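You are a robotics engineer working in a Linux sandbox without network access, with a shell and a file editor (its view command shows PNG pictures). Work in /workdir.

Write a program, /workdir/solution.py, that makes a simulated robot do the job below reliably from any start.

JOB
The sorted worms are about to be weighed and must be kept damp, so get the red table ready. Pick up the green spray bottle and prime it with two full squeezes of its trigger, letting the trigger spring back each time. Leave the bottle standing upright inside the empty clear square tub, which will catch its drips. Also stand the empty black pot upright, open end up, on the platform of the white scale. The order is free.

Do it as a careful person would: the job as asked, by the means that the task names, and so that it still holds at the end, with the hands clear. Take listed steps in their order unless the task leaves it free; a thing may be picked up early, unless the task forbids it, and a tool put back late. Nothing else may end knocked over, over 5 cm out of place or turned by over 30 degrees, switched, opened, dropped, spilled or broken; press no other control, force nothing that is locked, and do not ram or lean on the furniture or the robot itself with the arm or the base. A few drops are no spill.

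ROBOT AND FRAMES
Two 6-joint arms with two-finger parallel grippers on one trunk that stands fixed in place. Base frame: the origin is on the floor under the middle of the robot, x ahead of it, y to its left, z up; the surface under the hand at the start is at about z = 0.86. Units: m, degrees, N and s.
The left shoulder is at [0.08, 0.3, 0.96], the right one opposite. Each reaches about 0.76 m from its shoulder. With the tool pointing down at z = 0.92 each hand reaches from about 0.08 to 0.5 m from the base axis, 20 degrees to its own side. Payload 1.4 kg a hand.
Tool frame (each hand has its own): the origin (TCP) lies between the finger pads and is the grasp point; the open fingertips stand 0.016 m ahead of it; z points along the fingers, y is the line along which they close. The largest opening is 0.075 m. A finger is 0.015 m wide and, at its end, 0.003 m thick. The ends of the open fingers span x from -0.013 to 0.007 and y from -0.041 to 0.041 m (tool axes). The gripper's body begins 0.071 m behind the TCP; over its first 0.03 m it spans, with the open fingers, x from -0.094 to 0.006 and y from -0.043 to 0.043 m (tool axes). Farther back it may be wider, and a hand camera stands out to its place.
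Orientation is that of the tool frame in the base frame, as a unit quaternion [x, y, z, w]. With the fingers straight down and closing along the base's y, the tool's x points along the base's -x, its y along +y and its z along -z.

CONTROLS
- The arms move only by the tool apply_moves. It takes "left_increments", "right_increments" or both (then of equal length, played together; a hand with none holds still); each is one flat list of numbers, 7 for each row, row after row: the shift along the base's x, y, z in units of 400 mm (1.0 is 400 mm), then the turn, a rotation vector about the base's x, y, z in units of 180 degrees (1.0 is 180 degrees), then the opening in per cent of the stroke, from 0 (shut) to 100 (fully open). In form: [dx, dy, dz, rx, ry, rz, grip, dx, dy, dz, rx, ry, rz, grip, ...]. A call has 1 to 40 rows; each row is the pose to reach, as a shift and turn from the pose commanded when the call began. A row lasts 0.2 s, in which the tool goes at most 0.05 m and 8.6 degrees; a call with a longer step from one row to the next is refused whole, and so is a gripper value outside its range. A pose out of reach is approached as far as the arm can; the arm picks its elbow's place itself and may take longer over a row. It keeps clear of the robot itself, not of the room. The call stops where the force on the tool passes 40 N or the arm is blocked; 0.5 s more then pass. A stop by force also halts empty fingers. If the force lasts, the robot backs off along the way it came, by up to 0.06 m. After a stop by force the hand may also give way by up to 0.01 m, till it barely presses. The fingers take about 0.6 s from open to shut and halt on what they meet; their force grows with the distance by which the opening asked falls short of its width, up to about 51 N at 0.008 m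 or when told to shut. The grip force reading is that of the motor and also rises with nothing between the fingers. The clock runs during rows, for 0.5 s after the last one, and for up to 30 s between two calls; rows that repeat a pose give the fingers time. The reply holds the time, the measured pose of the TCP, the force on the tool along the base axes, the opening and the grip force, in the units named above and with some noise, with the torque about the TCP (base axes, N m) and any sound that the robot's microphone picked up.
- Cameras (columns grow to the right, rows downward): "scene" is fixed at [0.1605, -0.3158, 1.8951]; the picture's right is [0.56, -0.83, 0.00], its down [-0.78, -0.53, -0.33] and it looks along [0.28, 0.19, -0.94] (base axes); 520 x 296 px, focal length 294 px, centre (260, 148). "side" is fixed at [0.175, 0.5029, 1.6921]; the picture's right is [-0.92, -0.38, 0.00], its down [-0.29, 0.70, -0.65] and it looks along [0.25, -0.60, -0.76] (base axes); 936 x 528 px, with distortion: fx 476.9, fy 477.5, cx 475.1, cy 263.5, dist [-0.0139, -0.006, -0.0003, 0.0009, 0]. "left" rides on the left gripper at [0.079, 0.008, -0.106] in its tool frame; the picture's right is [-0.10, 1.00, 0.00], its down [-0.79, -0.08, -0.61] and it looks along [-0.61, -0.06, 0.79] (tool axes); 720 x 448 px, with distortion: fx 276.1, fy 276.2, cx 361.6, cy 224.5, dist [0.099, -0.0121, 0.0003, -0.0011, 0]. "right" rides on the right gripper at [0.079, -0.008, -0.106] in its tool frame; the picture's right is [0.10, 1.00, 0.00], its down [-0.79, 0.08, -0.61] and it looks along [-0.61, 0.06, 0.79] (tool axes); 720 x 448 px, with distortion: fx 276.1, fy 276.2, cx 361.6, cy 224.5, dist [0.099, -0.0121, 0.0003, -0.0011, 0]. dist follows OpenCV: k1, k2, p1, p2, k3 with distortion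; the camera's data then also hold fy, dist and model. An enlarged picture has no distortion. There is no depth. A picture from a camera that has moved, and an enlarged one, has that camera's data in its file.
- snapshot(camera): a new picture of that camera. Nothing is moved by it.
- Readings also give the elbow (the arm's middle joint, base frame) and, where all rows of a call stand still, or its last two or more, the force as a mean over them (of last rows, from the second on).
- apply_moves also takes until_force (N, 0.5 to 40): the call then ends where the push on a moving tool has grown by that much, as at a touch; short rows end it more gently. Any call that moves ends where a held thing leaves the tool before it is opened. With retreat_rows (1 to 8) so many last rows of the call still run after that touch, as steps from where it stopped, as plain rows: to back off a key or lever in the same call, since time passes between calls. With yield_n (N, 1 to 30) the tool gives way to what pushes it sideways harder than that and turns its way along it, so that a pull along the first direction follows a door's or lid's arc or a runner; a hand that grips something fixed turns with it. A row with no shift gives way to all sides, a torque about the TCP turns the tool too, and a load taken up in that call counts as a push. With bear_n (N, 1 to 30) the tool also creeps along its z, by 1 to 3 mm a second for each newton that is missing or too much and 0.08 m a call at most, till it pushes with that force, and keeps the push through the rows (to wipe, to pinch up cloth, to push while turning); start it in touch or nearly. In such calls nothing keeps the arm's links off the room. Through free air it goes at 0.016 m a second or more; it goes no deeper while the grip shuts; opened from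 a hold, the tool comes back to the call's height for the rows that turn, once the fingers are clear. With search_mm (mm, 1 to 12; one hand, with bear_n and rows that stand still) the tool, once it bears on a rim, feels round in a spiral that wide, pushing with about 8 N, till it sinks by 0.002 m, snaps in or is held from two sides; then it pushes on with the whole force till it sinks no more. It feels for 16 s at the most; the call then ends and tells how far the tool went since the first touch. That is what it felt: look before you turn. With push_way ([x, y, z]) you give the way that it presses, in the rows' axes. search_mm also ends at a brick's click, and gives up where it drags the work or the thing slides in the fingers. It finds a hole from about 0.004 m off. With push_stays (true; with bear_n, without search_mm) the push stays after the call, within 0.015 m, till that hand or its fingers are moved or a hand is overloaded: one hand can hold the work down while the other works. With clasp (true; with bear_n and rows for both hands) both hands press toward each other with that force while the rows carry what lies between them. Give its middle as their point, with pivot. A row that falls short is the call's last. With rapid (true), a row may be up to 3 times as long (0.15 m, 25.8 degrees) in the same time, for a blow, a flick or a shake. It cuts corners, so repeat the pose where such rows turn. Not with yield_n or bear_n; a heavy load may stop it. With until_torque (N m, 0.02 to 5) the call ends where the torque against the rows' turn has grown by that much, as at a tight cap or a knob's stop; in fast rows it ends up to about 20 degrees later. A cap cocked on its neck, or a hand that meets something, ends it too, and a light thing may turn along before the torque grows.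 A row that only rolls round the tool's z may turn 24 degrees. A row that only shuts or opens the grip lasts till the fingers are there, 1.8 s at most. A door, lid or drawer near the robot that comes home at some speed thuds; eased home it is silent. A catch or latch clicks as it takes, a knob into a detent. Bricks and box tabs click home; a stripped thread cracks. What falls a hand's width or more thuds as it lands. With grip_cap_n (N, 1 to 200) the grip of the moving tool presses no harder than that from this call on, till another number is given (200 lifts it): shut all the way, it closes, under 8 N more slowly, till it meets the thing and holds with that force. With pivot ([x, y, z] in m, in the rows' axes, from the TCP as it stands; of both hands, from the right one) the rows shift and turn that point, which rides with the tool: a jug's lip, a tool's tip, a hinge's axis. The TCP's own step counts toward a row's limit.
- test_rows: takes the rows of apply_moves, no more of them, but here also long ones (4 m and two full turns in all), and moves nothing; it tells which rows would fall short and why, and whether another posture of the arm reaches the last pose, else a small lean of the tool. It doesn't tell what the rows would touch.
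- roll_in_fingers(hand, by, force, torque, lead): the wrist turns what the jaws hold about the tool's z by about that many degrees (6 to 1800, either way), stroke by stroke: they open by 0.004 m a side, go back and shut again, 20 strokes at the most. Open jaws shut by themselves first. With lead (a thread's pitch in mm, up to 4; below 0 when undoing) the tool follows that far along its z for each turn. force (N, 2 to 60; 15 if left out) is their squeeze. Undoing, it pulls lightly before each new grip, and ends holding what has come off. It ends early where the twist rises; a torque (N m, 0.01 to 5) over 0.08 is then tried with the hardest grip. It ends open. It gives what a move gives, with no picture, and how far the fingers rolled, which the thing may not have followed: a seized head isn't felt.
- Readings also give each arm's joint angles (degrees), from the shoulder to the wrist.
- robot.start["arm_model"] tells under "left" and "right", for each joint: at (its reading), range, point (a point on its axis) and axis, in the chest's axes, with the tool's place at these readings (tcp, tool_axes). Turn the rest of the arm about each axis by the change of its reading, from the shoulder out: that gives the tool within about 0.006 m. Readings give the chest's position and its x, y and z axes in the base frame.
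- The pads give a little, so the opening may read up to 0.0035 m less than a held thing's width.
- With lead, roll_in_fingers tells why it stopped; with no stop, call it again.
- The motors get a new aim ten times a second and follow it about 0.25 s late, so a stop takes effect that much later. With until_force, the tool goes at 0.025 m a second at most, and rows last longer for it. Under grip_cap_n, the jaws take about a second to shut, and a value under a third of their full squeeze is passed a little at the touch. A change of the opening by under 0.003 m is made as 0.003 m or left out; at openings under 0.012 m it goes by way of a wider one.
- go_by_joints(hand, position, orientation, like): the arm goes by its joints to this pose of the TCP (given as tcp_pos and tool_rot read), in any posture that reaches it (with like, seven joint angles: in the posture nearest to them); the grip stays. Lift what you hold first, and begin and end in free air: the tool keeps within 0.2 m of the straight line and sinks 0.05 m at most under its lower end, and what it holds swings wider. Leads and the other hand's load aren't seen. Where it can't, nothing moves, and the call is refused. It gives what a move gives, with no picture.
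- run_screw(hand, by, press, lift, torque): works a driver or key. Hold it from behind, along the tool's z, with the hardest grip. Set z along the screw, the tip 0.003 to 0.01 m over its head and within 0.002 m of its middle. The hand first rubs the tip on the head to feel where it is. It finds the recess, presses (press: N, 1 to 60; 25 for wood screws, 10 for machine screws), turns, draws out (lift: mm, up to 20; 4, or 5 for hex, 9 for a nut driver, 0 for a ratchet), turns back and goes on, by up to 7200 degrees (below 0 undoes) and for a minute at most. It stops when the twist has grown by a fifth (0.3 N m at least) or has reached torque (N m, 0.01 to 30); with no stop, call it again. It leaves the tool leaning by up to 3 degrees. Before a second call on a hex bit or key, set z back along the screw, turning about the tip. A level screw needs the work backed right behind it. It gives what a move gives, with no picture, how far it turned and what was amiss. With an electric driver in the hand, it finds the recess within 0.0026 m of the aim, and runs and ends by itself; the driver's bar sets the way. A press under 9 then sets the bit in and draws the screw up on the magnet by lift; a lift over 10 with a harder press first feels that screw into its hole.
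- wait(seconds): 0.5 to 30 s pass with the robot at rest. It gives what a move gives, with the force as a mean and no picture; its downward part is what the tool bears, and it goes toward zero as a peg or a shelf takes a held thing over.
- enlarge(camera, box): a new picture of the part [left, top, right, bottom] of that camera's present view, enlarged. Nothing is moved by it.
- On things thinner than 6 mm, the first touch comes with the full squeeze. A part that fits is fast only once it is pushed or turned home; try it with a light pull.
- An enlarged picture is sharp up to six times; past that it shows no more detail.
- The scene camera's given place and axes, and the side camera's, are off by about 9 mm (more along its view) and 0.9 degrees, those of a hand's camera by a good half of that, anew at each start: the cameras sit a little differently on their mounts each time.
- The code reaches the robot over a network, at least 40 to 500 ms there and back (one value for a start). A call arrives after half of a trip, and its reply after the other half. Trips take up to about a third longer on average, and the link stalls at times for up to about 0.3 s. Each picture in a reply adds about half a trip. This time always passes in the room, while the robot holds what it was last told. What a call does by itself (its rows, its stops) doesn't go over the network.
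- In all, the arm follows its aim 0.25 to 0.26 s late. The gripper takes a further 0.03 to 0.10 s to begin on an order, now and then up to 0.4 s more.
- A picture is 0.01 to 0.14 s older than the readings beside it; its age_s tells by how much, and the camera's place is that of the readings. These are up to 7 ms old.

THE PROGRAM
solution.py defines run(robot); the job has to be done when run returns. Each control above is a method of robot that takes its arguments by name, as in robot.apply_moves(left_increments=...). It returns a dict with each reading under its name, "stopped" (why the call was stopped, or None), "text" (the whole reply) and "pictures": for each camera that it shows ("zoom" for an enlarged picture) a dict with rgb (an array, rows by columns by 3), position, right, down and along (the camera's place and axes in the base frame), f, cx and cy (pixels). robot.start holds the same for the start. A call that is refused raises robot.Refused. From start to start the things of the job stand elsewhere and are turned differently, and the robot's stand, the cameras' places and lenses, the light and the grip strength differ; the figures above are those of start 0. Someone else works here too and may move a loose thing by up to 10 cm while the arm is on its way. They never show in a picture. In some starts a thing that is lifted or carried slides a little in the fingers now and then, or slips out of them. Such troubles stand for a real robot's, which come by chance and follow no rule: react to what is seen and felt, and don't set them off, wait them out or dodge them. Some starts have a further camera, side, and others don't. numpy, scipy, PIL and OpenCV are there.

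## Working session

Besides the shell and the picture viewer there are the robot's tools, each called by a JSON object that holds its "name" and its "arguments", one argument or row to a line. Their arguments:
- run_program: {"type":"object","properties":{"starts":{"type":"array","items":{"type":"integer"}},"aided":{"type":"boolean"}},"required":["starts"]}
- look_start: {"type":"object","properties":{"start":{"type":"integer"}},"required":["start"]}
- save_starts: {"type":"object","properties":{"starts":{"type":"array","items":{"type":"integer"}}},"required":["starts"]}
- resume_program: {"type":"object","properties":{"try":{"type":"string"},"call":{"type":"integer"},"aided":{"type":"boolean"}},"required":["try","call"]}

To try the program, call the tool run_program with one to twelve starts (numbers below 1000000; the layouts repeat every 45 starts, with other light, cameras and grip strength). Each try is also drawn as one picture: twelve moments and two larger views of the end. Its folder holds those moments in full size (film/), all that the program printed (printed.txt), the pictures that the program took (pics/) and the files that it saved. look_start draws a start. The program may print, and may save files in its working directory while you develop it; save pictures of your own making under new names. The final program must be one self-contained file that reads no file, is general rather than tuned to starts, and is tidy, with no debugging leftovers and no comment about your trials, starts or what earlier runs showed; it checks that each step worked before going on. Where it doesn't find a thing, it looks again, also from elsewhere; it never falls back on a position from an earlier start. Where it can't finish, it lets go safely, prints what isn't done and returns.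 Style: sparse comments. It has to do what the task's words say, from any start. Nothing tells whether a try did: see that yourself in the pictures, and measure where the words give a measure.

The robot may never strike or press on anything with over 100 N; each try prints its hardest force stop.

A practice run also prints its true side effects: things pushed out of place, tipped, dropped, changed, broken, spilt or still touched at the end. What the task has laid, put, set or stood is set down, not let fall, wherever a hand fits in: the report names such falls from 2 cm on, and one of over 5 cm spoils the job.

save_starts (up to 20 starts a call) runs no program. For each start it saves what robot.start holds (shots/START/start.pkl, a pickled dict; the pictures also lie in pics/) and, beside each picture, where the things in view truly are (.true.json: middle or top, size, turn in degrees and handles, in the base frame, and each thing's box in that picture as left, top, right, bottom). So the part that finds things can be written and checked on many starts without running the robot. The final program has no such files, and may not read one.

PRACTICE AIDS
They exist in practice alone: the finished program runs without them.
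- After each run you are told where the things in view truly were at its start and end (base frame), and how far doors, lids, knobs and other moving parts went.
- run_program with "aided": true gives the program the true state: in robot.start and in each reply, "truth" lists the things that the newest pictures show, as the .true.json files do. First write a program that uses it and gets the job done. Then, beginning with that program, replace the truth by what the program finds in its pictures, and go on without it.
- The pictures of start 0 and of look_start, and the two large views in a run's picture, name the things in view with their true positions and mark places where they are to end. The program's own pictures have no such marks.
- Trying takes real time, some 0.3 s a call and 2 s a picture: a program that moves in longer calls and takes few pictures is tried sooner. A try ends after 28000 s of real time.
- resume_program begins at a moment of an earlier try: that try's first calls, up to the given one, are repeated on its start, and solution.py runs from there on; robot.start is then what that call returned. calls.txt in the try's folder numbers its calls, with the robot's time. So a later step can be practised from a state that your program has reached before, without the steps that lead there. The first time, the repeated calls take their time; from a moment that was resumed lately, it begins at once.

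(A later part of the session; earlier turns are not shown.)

```bash
cd /workdir && wc -l src/*.py && cat src/d_arm.py
```

```text
   90 src/a_geo.py
  223 src/b_vis.py
   66 src/c_shapes.py
  353 src/d_arm.py
  188 src/e_plan.py
  114 src/f_eyes.py
  355 src/g_job.py
   49 src/z_debug.py
 1438 total

# ---------------------------------------------------------------- the arms

class Setback(Exception):
    """A step did not work out and has to be planned anew."""


# Spheres (x, y, z, radius) in the tool frame: wrist motor, camera and its rod, rail, open fingers.
HAND_BALLS = np.array(
    [[-0.044, 0, -0.125, 0.04], [0.079, 0, -0.115, 0.022], [0.04, 0, -0.115, 0.012], [0.01, 0, -0.115, 0.012]]
    + [[x, y, -0.083, 0.03] for x in (-0.018, -0.07) for y in (-0.035, 0.035)]
    + [[x, side * 0.037, z, r] for side in (-1, 1)
       for x, z, r in ((-0.003, 0.005, 0.012), (-0.012, -0.018, 0.021), (-0.022, -0.045, 0.03))])
NO_BALLS = np.zeros((0, 4))
STROKE = 0.075
GIVE = np.degrees(1 / np.array([80, 80, 10]))  # degrees per N m of shoulder, elbow and wrist


def placed(T, balls):
    return np.column_stack([apply(T, balls[:, :3]), balls[:, 3]])


def clearance(balls, blocks):
    """The least gap between spheres and upright blocks (pose, half x, half y, rounding, height)."""
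    gaps = [1.0]
    for T, half_x, half_y, rounding, height in blocks:
        local = apply(inv(T), balls[:, :3])
        flat = norm(np.maximum(np.abs(local[:, :2]) - [half_x, half_y], 0), axis=1) - rounding
        above = local[:, 2] - height
        outside = np.hypot(np.maximum(flat, 0), np.maximum(above, 0)) + np.minimum(np.maximum(flat, above), 0)
        gaps.append((outside - balls[:, 3]).min())
    return min(gaps)


def spacing(a, b):
    return (norm(a[:, None, :3] - b[:, :3], axis=2) - a[:, None, 3] - b[:, 3]).min(initial=1.0)


def heading_of(T):
    return bearing(T[:, 1]) - 90


def backed(T, distance):
    """The pose drawn back level, against its heading."""
    return shifted(T, -distance * spin('z', heading_of(T))[:, 0])


class Arm:
    """One arm: its kinematics, its moves and its camera."""

    def __init__(self, robot, hand):
        self.robot, self.hand, self.side = robot, hand, 1 if hand == 'left' else -1
        start = robot.start
        model, chest = start['arm_model'][hand], frame(start['chest position'], np.array(start['chest axes']).T)
        points, tcp, axes = apply(chest, model['point']), apply(chest, model['tcp']), np.array(model['tool_axes'])
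        wrist = points[6] + axes[2] * ((points[5] - points[6]) @ axes[2])
        upper, fore = points[3] - points[1], points[4] - points[3]
        self.base = np.r_[points[0, :2], points[1, 2]]
        self.shoulder = norm(points[1, :2] - points[0, :2])
        self.links = np.array([norm(upper), norm(fore), norm(wrist - points[4])])
        self.tool = axes @ (tcp - wrist)
        bend = np.degrees(np.arccos(upper @ fore / norm(upper) / norm(fore))) - model['at'][3]
        spans = np.array(model['range'])
        self.limits = np.array([[-140, 140], spans[1], [0, spans[3, 1] + bend], spans[4] - bend, spans[5] - 90, spans[6]])
        self.read(start)
        self.aim = self.goal = self.pose
        self.grip, self.trim, self.at_work, self.misses, self.calibrated = 100, np.zeros(6), None, [], False
        self.unload()
        picture = start['pictures'][hand]
        self.mount, self.mount_error = inv(self.pose) @ camera_pose(picture), np.eye(4)
        self.field = 0.85 * np.array([picture['cx'], picture['cy']]) / picture['f']
        self.home = self.stance(80, 0.18, 30)

    def read(self, reply):
        self.pose = frame(reply[self.hand + '_tcp_pos'], Rotation.from_quat(reply[self.hand + '_tool_rot']).as_matrix())
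        self.opening, self.force = reply[self.hand + '_opening'], np.array(reply[self.hand + '_ft_force'])

    def joints(self, T):
        """The joint angles for a pose, and the room left to the nearest limit (degrees, or mm of reach)."""
        upper, fore, last = self.links
        wrist = apply(T, -self.tool) - self.base
        swing = bearing(wrist)
        along = spin('z', -swing) @ T[:3, 2]
        yaw, lean = np.arcsin(np.clip(along[1], -1, 1)), np.arctan2(along[0], along[2])
        lean += 2 * np.pi * (lean < -1)
        out, up = norm(wrist[:2]) - self.shoulder - last * np.sin(lean), wrist[2] - last * np.cos(lean)
        stretch = np.hypot(out, up)
        elbow = np.arccos(np.clip((stretch ** 2 - upper ** 2 - fore ** 2) / (2 * upper * fore), -1, 1))
        lift = np.arctan2(out, up) - np.arctan2(fore * np.sin(elbow), upper + fore * np.cos(elbow))
        q = np.r_[swing, np.degrees([lift, elbow, lean - lift - elbow, yaw]), 0]
        q[5] = bearing((spin('z', swing) @ spin('y', np.degrees(lean)) @ spin('x', -q[4])).T @ T[:3, 0])
        room = np.minimum(q - self.limits[:, 0], self.limits[:, 1] - q)
        room[2] = min((upper + fore - stretch) * 1000, self.limits[2, 1] - q[2])
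        return q, room.min()

    def skeleton(self, q):
        """Shoulder, elbow and the two wrist joints."""
        leans = np.radians(np.cumsum(q[1:4]))
        steps = np.column_stack([np.sin(leans), np.zeros(3), np.cos(leans)]) * self.links[:, None]
        return np.cumsum(np.vstack([[self.shoulder, 0, 0], steps]), axis=0) @ spin('z', q[0]).T + self.base

    def room(self, *poses):
        return min(self.joints(T)[1] for T in poses)

    def within_reach(self, T):
        """The nearest pose that the joints allow."""
        q, room = self.joints(T)
        if room >= 1.5:
            return T
        if q[2] < 15:
            inward = (self.base - self.skeleton(q)[2]) * [1, 1, 0.3]
            for _ in range(150):
                T = shifted(T, 0.001 * inward / norm(inward))
                q = self.joints(T)[0]
                if q[2] > 9:
                    break
        return self.tool_at(q)

    def tool_at(self, q):
        q = np.clip(q, self.limits[:, 0] + 1.5, self.limits[:, 1] - 1.5)
        R = spin('z', q[0]) @ spin('y', q[1:4].sum()) @ spin('x', -q[4]) @ spin('z', q[5])
        return frame(self.skeleton(q)[3] + R @ self.tool, R)

    def sag(self, T):
        """The degrees by which shoulder, elbow and wrist give for each newton of load."""
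        q = self.joints(T)[0]
        return GIVE * ((T[:3, 3] - self.skeleton(q)[:3]) @ spin('z', q[0])[:, 0])

    def braced(self, T, weight):
        """The aim from which the soft joints sag to a pose under a weight."""
        T = self.within_reach(T)
        return self.tool_at(self.joints(T)[0] - np.r_[0, weight * self.sag(T), 0, 0])

    def burden(self, T, weight):
        """The cost of resting at a pose with a weight; an arm whose wrist sags too far counts as blocked."""
        sag = weight * self.sag(T)[2]
        return np.inf if sag > 7 else ramp(sag, 5.5, 7) ** 2

    def stance(self, swing, height, pitch):
        return frame(self.base + spin('z', swing * self.side) @ [0.32, 0, height], pointing(swing * self.side, pitch))

    def balls(self, T):
        q = self.joints(T)[0]
        bones = self.skeleton(q)
        links = [bones[i] + (bones[i + 1] - bones[i]) * t
                 for i, shares in enumerate(((0.2, 0.45, 0.7), (0, 0.25, 0.5, 0.75), (0, 1))) for t in shares]
        motor = bones[3] + 0.06 * spin('z', q[0]) @ spin('y', q[1:4].sum() - 90) @ UP
        return np.vstack([np.column_stack([links + [motor], np.full(10, 0.045)]), placed(T, HAND_BALLS)])

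    def gap(self, T, blocks, others=NO_BALLS, table=TABLE):
        """The least gap from the arm to the blocks, the table, the lamps overhead and other spheres."""
        balls = self.balls(T)
        overhead = np.hypot(np.maximum(0.55 - balls[:, 0], 0), np.maximum(1.385 - balls[:, 2], 0)) - balls[:, 3]
        return min((balls[:, 2] - balls[:, 3]).min() - table, overhead.min(), clearance(balls, blocks), spacing(balls, others))

    def sees(self, T, points):
        """The share of the points that the hand's camera has in view."""
        local = apply(inv(T @ self.mount), points)
        return (np.abs(local[:, :2]) < self.field * local[:, 2:]).all(1).mean()

    def play(self, poses, step=0.012, weight=None):
        """Eases through poses by about step a row; another weight is taken up or handed over on the first leg."""
        marks = [self.goal] + poses
        weights = [self.weight] + [self.weight if weight is None else weight] * len(poses)
        changes = [offset(A, B) for A, B in zip(marks, marks[1:])]
        lengths = np.cumsum([0] + [max(norm(change[:3]), 0.28 * norm(change[3:]), 1.5 * step * abs(gain)) + 1e-6
                                   for change, gain in zip(changes, np.diff(weights))])
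        count = min(int(lengths[-1] / step) + 1, 36 if len(self.load) else 120)
        speeds = np.convolve(np.ones(count), np.ones(min(count + 1, 5 if len(self.load) else 3)))
        rows = [self.aim]
        for length in np.cumsum(speeds) / speeds.sum() * lengths[-1]:
            at = np.interp(length, lengths, range(len(marks)))
            i = min(int(at), len(changes) - 1)
            T = moved(moved(marks[i], changes[i] * (at - i)), self.trim)
            start, change = rows[-1], offset(rows[-1], self.braced(T, np.interp(length, lengths, weights)))
            parts = int(max(norm(change[:3]) / 0.045, np.degrees(norm(change[3:])) / 8)) + 1
            rows += [moved(start, change * (k + 1) / parts) for k in range(parts)]
        self.goal, self.weight = poses[-1], weights[-1]
        for i in range(1, len(rows), 40):
            self.send(rows[i:i + 40])

    def send(self, rows):
        numbers = [[*(offset(self.aim, T) / np.repeat([0.4, np.pi], 3)), self.grip] for T in rows]
        try:
            reply = self.robot.apply_moves(**{self.hand + '_increments': np.ravel(numbers).tolist()})
        except self.robot.Refused as refusal:
            self.regain()
            raise Setback(f'a move was refused: {refusal}') from None
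        self.read(reply)
        LOG(self, rows, reply)
        self.aim = rows[-1]
        if reply['stopped']:
            if 'left the tool' in reply['stopped']:
                self.unload()
            self.regain()
            raise Setback(reply['stopped'])
        return reply

    @contextmanager
    def attempt(self, T):
        """Notes a grasp pose as a miss if the work on it fails, so that another is preferred next time."""
        try:
            yield
        except Setback:
            self.misses.append(T)
            raise

    def unload(self):
        self.load, self.weight = NO_BALLS, 0.0

    def regain(self):
        """A stop leaves the robot's aim unknown, so it is set anew."""
        self.goal, self.trim, self.aim = self.pose, np.zeros(6), self.braced(self.pose, self.weight)
        with suppress(self.robot.Refused):
            self.read(self.robot.go_by_joints(hand=self.hand, position=self.aim[:3, 3].tolist(),
                                              orientation=Rotation.from_matrix(self.aim[:3, :3]).as_quat().tolist()))

        self.grip = 100 * opening / STROKE
        return self.send([self.aim] * 3)

    def settle(self, T, within=0.002):
        """Goes straight to a pose and trims the aim until the readings agree with it; gives the distance left."""
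        goal = self.within_reach(T)
        self.play([goal])
        for _ in range(8):
            error = offset(self.pose, goal)
            trim = self.trim + error * np.repeat([0.9, 0.6], 3)
            if norm(error[:3]) < within and np.degrees(norm(error[3:])) < 1.5 or norm(trim[:3]) > 0.035:
                break
            self.trim = trim
            self.play([goal])
        return norm(offset(self.pose, T)[:3])

    def arc(self, A, B):
        """Poses from A to B that swing about the arm's base and turn about the vertical."""
        ends = []
        for T in (A, B):
            v = T[:3, 3] - self.base
            ends.append(np.array([norm(v[:2]), bearing(v), v[2], bearing(v) + wrap(heading_of(T) - bearing(v))]))
        rest = spin('z', -ends[0][3]) @ A[:3, :3]
        change = to_rotvec(spin('z', -ends[1][3]) @ B[:3, :3] @ rest.T)
        dr, db, dz, dh = ends[1] - ends[0]
        length = norm([dr, np.radians(db) * max(ends[0][0], ends[1][0]), dz])
        count = int(max(length, 0.28 * np.hypot(np.radians(dh), norm(change))) / 0.025) + 1
        poses = []
        for t in np.arange(1, count + 1) / count:
            radius, swing, height, heading = ends[0] + (ends[1] - ends[0]) * t
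            poses.append(frame(self.base + spin('z', swing) @ [radius, 0, height], spin('z', heading) @ from_rotvec(change * t) @ rest))
        return poses

    def raised(self, T, z, inward):
        """The pose lifted to a height and drawn in toward the base, as far as it takes to reach it."""
        out = (T[:3, 3] - self.base) * [1, 1, 0]
        for pull in np.arange(inward, norm(out) - 0.24, 0.02).tolist() + [norm(out) - 0.3]:
            via = shifted(T, max(z - T[2, 3], 0) * UP - pull * out / norm(out))
            if self.room(via) > 3:
                return via
        return shifted(T, max(z - T[2, 3], 0) * UP)

    def waypoints(self, start, goal, loaded, level):
        """The straight way to a pose, then ways round the side (with a load) and over the top."""
        yield [start, goal]
        if loaded:
            straight = self.arc(start, goal)
            across = np.cross(UP, goal[:3, 3] - start[:3, 3] + 1e-6)
            for by, share in itertools.product((0.03, -0.03, 0.06, -0.06, 0.1, -0.1), (0.25, 0.5, 0.75)):
                yield [start, shifted(straight[int(share * len(straight))], by * across / norm(across)), goal]
            for rise, share, inward in itertools.product(() if level else (0, 0.03, 0.06, 0.1), (0, 0.3, 0.6), (0, 0.04)):
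                foot, z = straight[int(share * len(straight))] if share else start, max(start[2, 3], goal[2, 3]) + rise
                foot = shifted(foot, (start[2, 3] - foot[2, 3]) * UP)
                yield [start, foot, self.raised(foot, z, inward), self.raised(goal, z, 0), goal]
        for z, inward in itertools.product(() if level else (1.06, 1.12, 1.17, 1.22, 1.26), (0, 0.1)):
            yield [start, self.raised(start, z, inward), self.raised(goal, z, inward), goal]

    def route(self, start, goal, blocks, load=NO_BALLS, others=NO_BALLS, level=False):
        """The clearest way between two poses that keeps a load low, or None."""
        def gap(T):
            return min(self.gap(T, blocks, others, 0 if level else TABLE), clearance(placed(T, load), blocks) if len(load) else 1)

        best, ends, slope = (np.inf, None), (gap(start) - 0.004, gap(goal) - 0.004), 0.004 if level else 0.002
        for marks in self.waypoints(start, goal, len(load), level):
            wanted = [T for A, B in zip(marks, marks[1:]) for T in self.arc(A, B)]
            path = [self.within_reach(T) for T in wanted]
            if level and any(norm(offset(A, B)) > 0.03 for A, B in zip(wanted, path)):
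                continue
            gaps = np.array([gap(T) for T in path])
            jumps = np.abs(np.diff([self.joints(T)[0] for T in [start] + path], axis=0)).max()
            tight = (np.maximum((0.035 if len(load) else 0.05) - gaps, 0) ** 2).sum() + 1e-3 * max(jumps - 15, 0)
            cost = tight + 2e-5 * len(path) + (len(load) > 0) * 1.5e-3 * sum(max(T[2, 3] - start[2, 3], 0) for T in path)
            steps = np.arange(len(path))
            needed = np.minimum(ends[0] + slope * steps, ends[1] + slope * steps[::-1]).clip(None, 4 * slope)
            if (gaps > needed).all() and cost < best[0]:
                best = cost, path
                if tight == 0 and (level or not len(load)):
                    break
        return best[1]

    def travel(self, goal, blocks, others=NO_BALLS, weight=None, level=False):
        """Goes to a pose by a clear way, first taking up a weight if one is given."""
        start = self.goal if level or weight in (None, self.weight) else shifted(self.goal, 0.012 * UP)
        path = self.route(start, goal, blocks, self.load, others, level)
        if path is None:
            raise Setback(f'the {self.hand} arm has no clear way')
        self.trim = np.zeros(6)
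        self.play([start] + path + [goal], 0.014 if level else 0.02 if len(self.load) else 0.035, weight)

    def rise(self, blocks):
        """Lifts the hand from among the things along the clearest way."""
        def way(drift):
            marks = [self.goal]
            for z in np.arange(self.goal[2, 3] + 0.03, 1.13, 0.03):
                spot = self.goal[:3, 3] + drift * min(z - self.goal[2, 3], 0.1) + (z - self.goal[2, 3]) * UP
                across = np.cross(UP, spot - self.base)
                leaning = (frame(spot, from_rotvec(-lean * across / norm(across)) @ self.goal[:3, :3]) for lean in np.arange(0, 1.4, 0.05))
                marks.append(next((T for T in leaning if self.room(T) > 3), marks[-1]))
            return marks[1:] or marks

        drifts = [np.zeros(3)] + [slope * spin('z', a)[:, 0] for slope in (0.2, 0.45) for a in range(0, 360, 45)]
        path = min(map(way, drifts), key=lambda poses: sum(max(0.04 - self.gap(T, blocks), 0) ** 2 for T in poses))
        self.play(path, 0.025)

    def lower(self, T):
        """Brings the load down from just above a pose until its support has taken the weight."""
        self.play([T], 0.005)
        self.play([shifted(T, -0.006 * UP)], 0.005, 0.0)
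        for _ in range(6):
            DBG('lower', (self.goal[2, 3] - T[2, 3]) * 1000, offset(T, self.pose)[:3] * 1000, np.degrees(offset(T, self.pose)[3:]), self.force)
            if self.pose[2, 3] - self.goal[2, 3] > 0.014:
                break
            self.play([shifted(self.goal, -0.008 * UP)], 0.005)
        self.play([self.pose])

    def look(self):
        reply = self.robot.snapshot(camera=self.hand)
        LOG(self, None, reply)
        picture = reply['pictures'][self.hand]
        self.pose = camera_pose(picture) @ inv(self.mount)
        view = View(picture, camera_pose(picture) @ self.mount_error)
        view.maps[WHITE][:] = 0.7  # against the room's walls, white tells nothing
        return view

    def calibrate(self):
        """Finds from the outline of its open fingers how the camera really sits."""
        views = [View(self.robot.start['pictures'][self.hand]), self.look()]
        for view in views:
            view.pose = np.eye(4)
        fingers = Shape(lines=[(apply(inv(self.mount), np.array(line) * [1, self.side, 1] / 1000), ANY) for line in FINGER_OUTLINE])
        starts = [frame(shift) for shift in grid(0.007, 0.007, (-0.012, 0, 0.012))]
        T, match = best_fit(fingers, views, starts, (0.004, 0.004, 0.008, 0.4, 0.4, 0.4), 0.006, np.eye(4))
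        DBG('calibrate', self.hand, match, T[:3, 3] * 1000)
        self.mount_error, self.calibrated = inv(T) if match > 0.4 else np.eye(4), True
```

```bash
cd /workdir && sed -n 1,520p src/g_job.py
```

```text
# ---------------------------------------------------------------- the job

# held: the thing's true place in the tool frame; seen: the place that the hand's camera gives it; origin: where it stood.
Load = namedtuple('Load', 'arm name grasp held seen origin')


class Job:
    def __init__(self, robot):
        self.robot = robot
        self.left, self.right = self.arms = Arm(robot, 'left'), Arm(robot, 'right')
        self.lookouts = [Lookout(robot, camera) for camera in ('scene', 'side') if camera in robot.start['pictures']]
        self.where, self.sightings, self.lost, self.squeezes, self.load = {}, {}, set(THINGS), 0, None
        for name, thing in THINGS.items():
            rough = [Sighting(*found, lookout) for lookout in self.lookouts
                     for found in lookout.candidates(name, *WORKSPACE, TABLE)[:1] if found[1] > thing.match]
            if rough:
                self.where[name] = agreed(rough)

    def observe(self, *names, anchor=None, lookouts=None):
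        """Finds things anew, in agreement with an anchor thing whose place a hand knows; gives those not seen."""
        found = {name: [] for name in names}
        for lookout in lookouts or self.lookouts:
            lookout.refresh()
            if anchor:
                lookout.align(anchor, self.where[anchor])
            for name in names:
                found[name] += filter(None, [self.seek(lookout, name)])
        self.sightings.update({name: found[name] for name in names if found[name]})
        self.where.update({name: agreed(sightings) for name, sightings in self.sightings.items()})
        DBG('observe', self.where, {k: len(v) for k, v in found.items()})
        return {name for name in names if not found[name]}

    def seek(self, lookout, name):
        """A sighting of a thing; far from its last place only a clear one counts."""
        covers = self.covers(name)
        if name in self.lost:
            return lookout.find(name, covers)
        last = self.where[name]
        near = lookout.find(name, covers, last, self.level(name, last))
        far = None if near else lookout.find(name, covers)
        return far if far and far.match > THINGS[name].match + 0.2 else near

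    def covers(self, name):
        """What may hide a thing or be taken for it: other things, and the arm that holds one."""
        others = {'scale': ('bottle', 'pot', 'tub'), 'tub': ('bottle', 'pot')}.get(name, ())
        covers = [(apply(self.where[other], THINGS[other].shape.points), 0.008) for other in others if other not in self.lost]
        if self.load:
            arm = self.load.arm
            bones = arm.skeleton(arm.joints(arm.pose)[0])
            covers += [(bones[:2], 0.04), (bones[1:3], 0.04), (np.vstack([bones[2:], apply(arm.pose, HAND_BALLS[:, :3])]), 0.025)]
        return covers

    def survey(self):
        """Finds all things; what the fixed cameras miss is sought with the hands' cameras."""
        self.lost = self.observe(*THINGS)
        for name, support in (('bottle', 'tub'), ('pot', 'scale')):
            if name not in self.lost and self.level(name, self.where[name]) > TABLE:
                self.lost.discard(support)
        for arm in self.arms:
            for swing in (-35, -5, 25):
                if self.lost:
                    arm.travel(arm.stance(swing, 0.17, 60), obstacles(self.where))
                    self.lost = self.observe(*self.lost, lookouts=[Lookout(self.robot, arm.hand)])
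            self.park(arm)

    def level(self, name, T):
        """The height at which a thing would stand at T."""
        if name == 'pot' and 'scale' in self.where and apart(T, self.where['scale']) < 0.1:
            return TABLE + PLATFORM[2]
        if name == 'bottle' and 'tub' in self.where and apart(T, self.where['tub']) < 0.08:
            return TABLE + TUB_FLOOR
        return TABLE

    def upright(self, name, T, pivot):
        """A standing thing's pose without the lean that a hand's camera gives it."""
        T = about(pivot, from_rotvec(np.cross(T[:3, 2], UP))) @ T
        return standing(*T[:2, 3], bearing(T[:, 0]), self.level(name, T))

    def sight(self, arm, name, grasp, spread):
        T = track(arm.look(), name, self.where[name], spread, grasp.pose[:3, 3])
        if T is None:
            raise Setback(f'the {arm.hand} camera does not see the {name} where it was')
        self.sightings.pop(name, None)
        self.where[name] = T
        return T

    def first_look(self, arm, name, grasp):
        """Looks at a thing from a safe distance, from about where the hand will come; gives the pose seen."""
        T, blocks = self.where[name] @ grasp.pose, obstacles(self.where)
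        middle, points = self.where[name][:3, 3], apply(self.where[name], THINGS[name].shape.points)
        off, options = wrap(heading_of(T) - bearing(middle - arm.base)), []
        for ease, closer, higher, dip in itertools.product((0, 0.25, 0.5, 1), (-0.03, 0, 0.03, 0.06), (0, 0.04, 0.08), (0, 12, 24, 36)):
            P = about(middle, spin('z', -ease * off)) @ stand_off(T, (grasp.far[0] - closer, grasp.far[1] + higher))
            P = P @ frame(R=spin('y', dip))
            if arm.room(P) > 4:
                tight = 5 * ramp(arm.gap(P, blocks), 0.055, 0.01) + 6 * ramp(arm.sees(P, points), 0.9, 0.1)
                options.append((ease + 15 * abs(closer) + 8 * higher + dip / 40 + tight, P))
        if not options:
            raise Setback(f'no place from which to look at the {name}')
        arm.travel(by_cost(options)[0][1], blocks)
        seen = self.sight(arm, name, grasp, FAR)
        self.where[name] = self.upright(name, seen, (seen @ grasp.pose)[:3, 3])
        self.observe(anchor=name)
        return seen

    def approach(self, arm, name, grasp, seen):
        """Brings the open hand close before a thing that its camera has seen."""
        arm.grip = 100 * grasp.opening / STROKE
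        arm.travel(stand_off(seen @ grasp.pose, grasp.near), obstacles(self.where))
        self.where[name] = seen
        for _ in range(3):
            near = stand_off(self.sight(arm, name, grasp, NEAR) @ grasp.pose, grasp.near)
            strayed = norm(offset(arm.pose, near)[:3])
            arm.settle(near, 0.003)
            if strayed < 0.02:
                break

    def close_in(self, arm, name, grasp):
        """Brings the open fingers round a thing, guided by the hand's camera."""
        arm.at_work = grasp
        for _ in range(4):
            arm.settle(self.where[name] @ grasp.pose)
            error = offset(arm.pose, self.sight(arm, name, grasp, CLOSE) @ grasp.pose)
            DBG('grasp error', error[:3] * 1000, np.degrees(error[3:]))
            if norm(error[:3]) < 0.0035:
                return
        if norm(error[:3]) > 0.007:
            raise Setback(f'the {arm.hand} hand does not get to its place on the {name}')

    def take(self, name, choose):
        """Grasps a thing in the way that choose gives as (cost, arm, grasp), asking again after a first look."""
        arm = None
        for _ in range(4):
            looker, (_, arm, grasp) = arm, choose()
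            if arm is None:
                if looker:
                    raise Setback(f'no grasp of the {name} is in reach')
                arm, grasp = nearest_grasp(self.arms, self.where[name], GRASPS[name])
            if arm is looker:
                break
            if looker:
                self.park(looker)
            with arm.attempt(self.where[name] @ grasp.pose):
                seen = self.first_look(arm, name, grasp)
        DBG('take', name, arm.hand, grasp)
        with arm.attempt(self.where[name] @ grasp.pose):
            self.approach(arm, name, grasp, seen)
            self.close_in(arm, name, grasp)
            seen = self.where[name]
            origin = self.upright(name, seen, arm.pose[:3, 3])
            self.load = Load(arm, name, grasp, inv(arm.pose) @ origin, inv(arm.pose) @ seen, origin)
            arm.set_grip(0)
            DBG('shut', arm.opening)
            self.check_load()
        arm.load = placed(self.load.held, THINGS[name].balls)

    def check_load(self):
        """Looks at what the hand holds and takes note if it has slid."""
        arm, name, grasp, held, seen, _ = self.load
        if arm.opening < grasp.width[0]:
            arm.unload()
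            raise Setback(f'the {name} is not in the hand')
        T = track(arm.look(), name, arm.pose @ seen, HELD, inv(seen)[:3, 3])
        if arm.opening > grasp.width[1] or T is None:
            raise Setback(f'the {name} is not held well')
        now = inv(arm.pose) @ T
        DBG('load', arm.opening, (inv(seen)[:3, 3] - inv(now)[:3, 3]) * 1000, np.degrees(offset(arm.pose @ seen, T)[3:]))
        self.load = self.load._replace(held=now @ inv(seen) @ held, seen=now)
        self.where[name] = arm.pose @ self.load.held

    def slide(self, T):
        """Draws the load over the table with most of its weight taken, and tells whether there was a way for that."""
        arm, name = self.load[:2]
        goal, blocks = T @ inv(self.load.held), obstacles(self.where, name)
        if not arm.route(arm.goal, goal, blocks, arm.load, level=True):
            return False
        arm.travel(goal, blocks, weight=0.65 * THINGS[name].weight, level=True)
        self.check_load()
        return True

    def carry(self, T):
        arm, name = self.load[:2]
        arm.travel(T @ inv(self.load.held), obstacles(self.where, name), weight=THINGS[name].weight)
        self.where[name] = arm.pose @ self.load.held

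    def hold_at(self, T, within):
        """Trims the load's place to a pose close by, and gives the distance left."""
        arm, name = self.load[:2]
        left = arm.settle(T @ inv(self.load.held), within)
        self.where[name] = arm.pose @ self.load.held
        return left

    def best_target(self, targets, sliding=False):
        arm, name, grasp, held = self.load[:4]
        yaw = bearing(self.where[name][:, 0])
        options = by_cost((cost + 0.003 * abs(wrap(bearing(T[:, 0]) - yaw)), T) for cost, T in targets)
        target = best_place(arm, name, grasp, held, self.where, options, sliding)[1]
        if target is None:
            arm.misses.append(arm.pose)
            raise Setback(f'no place in reach for the {name}')
        return target

    def put_on(self, support, targets, above):
        """Carries the load over the best of targets(), sees that the support is still there, and sets it down."""
        name = self.load.name
        self.observe(support, anchor=name)
        for _ in range(4):
            target = self.best_target(targets())
            self.carry(shifted(target, above * UP))
            self.check_load()
            if name == 'bottle' and any(lookout.confirms(support, self.where[support], self.covers(support)) for lookout in self.lookouts):
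                break
            self.observe(support, anchor=name)
            hovering, target = target, self.best_target(targets())
            if apart(hovering, target) < 0.035:
                break
        self.hold_at(shifted(target, above * UP), 0.006)
        self.put_down(target)

    def put_down(self, T):
        arm, name = self.load[:2]
        if self.where[name][2, 3] > T[2, 3] + 0.02 and self.hold_at(shifted(T, 0.02 * UP), 0.004) > 0.025:
            raise Setback(f'the {name} does not come down')
        arm.lower(T @ inv(self.load.held))
        self.where[name], self.load = T, None
        self.withdraw(arm)

    def park(self, arm, others=NO_BALLS):
        if arm.goal is not arm.home:
            if not arm.calibrated or arm.route(arm.goal, arm.home, obstacles(self.where), others=others) is None:
                arm.rise(obstacles(self.where))
            arm.travel(arm.home, obstacles(self.where), others)
        if not arm.calibrated:
            arm.calibrate()

    def withdraw(self, arm, others=NO_BALLS):
        """Opens the hand, backs it away from its work and parks it."""
        if arm.at_work:
            grasp, arm.at_work = arm.at_work, None
            arm.set_grip(grasp.opening)
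            arm.unload()
            DBG('let go', offset(arm.goal, arm.pose)[:3] * 1000)
            arm.play([stand_off(arm.goal, grasp.near)])
        arm.grip = 100
        self.park(arm, others)

    def free_hands(self):
        """Parks both hands; what is held is set down first, where it is or on a free spot."""
        if self.load and not len(self.load.arm.load):
            self.load = None
        holder = self.load and self.load.arm
        for arm in self.arms:
            if arm is not holder:
                self.withdraw(arm, holder.balls(holder.pose) if holder else NO_BALLS)
        if holder:
            name = self.load.name
            T = self.where[name] = holder.pose @ self.load.held
            target = standing(*T[:2, 3], bearing(T[:, 0]), self.level(name, T))
            if T[2, 3] > target[2, 3] + 0.015:
                target, spots = self.load.origin, list(free_spots(self.where, name))
                with suppress(Setback):
                    target = self.best_target([(cost, standing(x, y, yaw)) for cost, x, y in spots for yaw in range(0, 360, 15)])
                self.carry(shifted(target, 0.03 * UP))
            self.put_down(target)

    def turn_bottle(self):
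        """Slides and turns the bottle toward where the right hand can take its head from behind."""
        self.observe('scale', 'tub', anchor='bottle')
        target = self.best_target(turning_targets(self.right, self.where), sliding=True)
        self.load.arm.misses.append(self.load.arm.pose)  # so that a turn that gains nothing is not repeated
        if not self.slide(target):
            self.carry(shifted(target, 0.03 * UP))
            self.check_load()
        self.put_down(target)

    def prime(self):
        """Holds the bottle up with the right hand and works its trigger with the left."""
        left, right = self.arms
        self.observe('scale', 'tub', anchor='bottle')
        _, T, pitch = priming_place(left, right, self.load.held, self.where)
        if T is None:
            raise Setback('no place where both hands reach the bottle')
        self.slide(standing(*T[:2, 3], bearing(T[:, 0])))
        self.carry(T)
        self.check_load()
        self.hold_at(T, 0.006)
        pinch, others = pinch_grasp(pitch), right.balls(right.pose)
        left.travel(stand_off(self.where['bottle'] @ pinch.pose, pinch.far), obstacles(self.where), others)
        left.settle(backed(self.sight(left, 'bottle', pinch, FAR) @ pinch.pose, 0.045), 0.003)
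        self.sight(left, 'bottle', pinch, NEAR)
        while self.squeezes < 2:
            self.close_in(left, 'bottle', pinch)
            clicked = 'click' in left.set_grip(0)['text']
            DBG('squeezed', left.opening, clicked)
            full = clicked or pinch.width[0] < left.opening < pinch.width[1]
            self.squeezes += full
            left.set_grip(STROKE)
            if not full:
                raise Setback('the trigger did not go all the way')
        self.withdraw(left, others)
        self.check_load()

    def bottle_grasp(self):
        """The right hand's hold for priming if that is easy, else a grasp with which to turn the bottle."""
        holds = ways_to_take([self.right], self.where, 'bottle', HOLDS)
        if holds and holds[0][0] < (2.5 if self.right.goal is self.right.home else 5):
            return holds[0]
        return best_transfer(self.arms, self.where, 'bottle', turning_targets(self.right, self.where), True)

    def tend_bottle(self):
        self.take('bottle', self.bottle_grasp)
        if self.load.arm is self.left or not any(self.load.grasp is hold for hold in HOLDS):
            self.turn_bottle()
            return
        if self.squeezes < 2:
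            self.prime()
        self.put_on('tub', lambda: tub_targets(self.where), TUB_HEIGHT + 0.025)

    def tend_pot(self):
        self.take('pot', lambda: best_transfer(self.arms, self.where, 'pot', platform_targets(self.where), False))
        self.carry(shifted(self.where['pot'], 0.025 * UP))
        self.check_load()
        self.put_on('scale', lambda: platform_targets(self.where), 0.03)

    def left_to_do(self):
        """(words, action) of each step that is not done; the action is None where its things were not found."""
        bottle, pot = (not self.lost & pair for pair in ({'bottle', 'tub'}, {'pot', 'scale'}))
        in_tub = bottle and self.level('bottle', self.where['bottle']) > TABLE
        on_scale = pot and (abs(apply(inv(self.where['scale']), self.where['pot'][:3, 3]) - PLATFORM)[:2] < [0.052, 0.022]).all()
        steps = [(self.squeezes >= 2, 'prime the bottle', self.tend_bottle if bottle else None),
                 (in_tub, 'stand the bottle in the tub', self.tend_bottle if bottle else None),
                 (on_scale, 'stand the pot on the scale', self.tend_pot if pot else None)]
        return [(words, action) for done, words, action in steps if not done]


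def run(robot):
    job, tries = Job(robot), Counter()
    for _ in range(30):
        try:
            job.free_hands()
            job.survey()
            action = next((action for _, action in job.left_to_do() if action and tries[action] < 12), None)
            if action is None:
                break
            tries[action] += 1
            action()
        except Setback as setback:
            print('Setback:', setback)
    with suppress(Setback):
        job.free_hands()
    if job.lost:
        print('Not found:', ', '.join(sorted(job.lost)))
    undone = [words for words, _ in job.left_to_do()]
    print('Not done: ' + ', '.join(undone) if undone else 'The job is done.')
```

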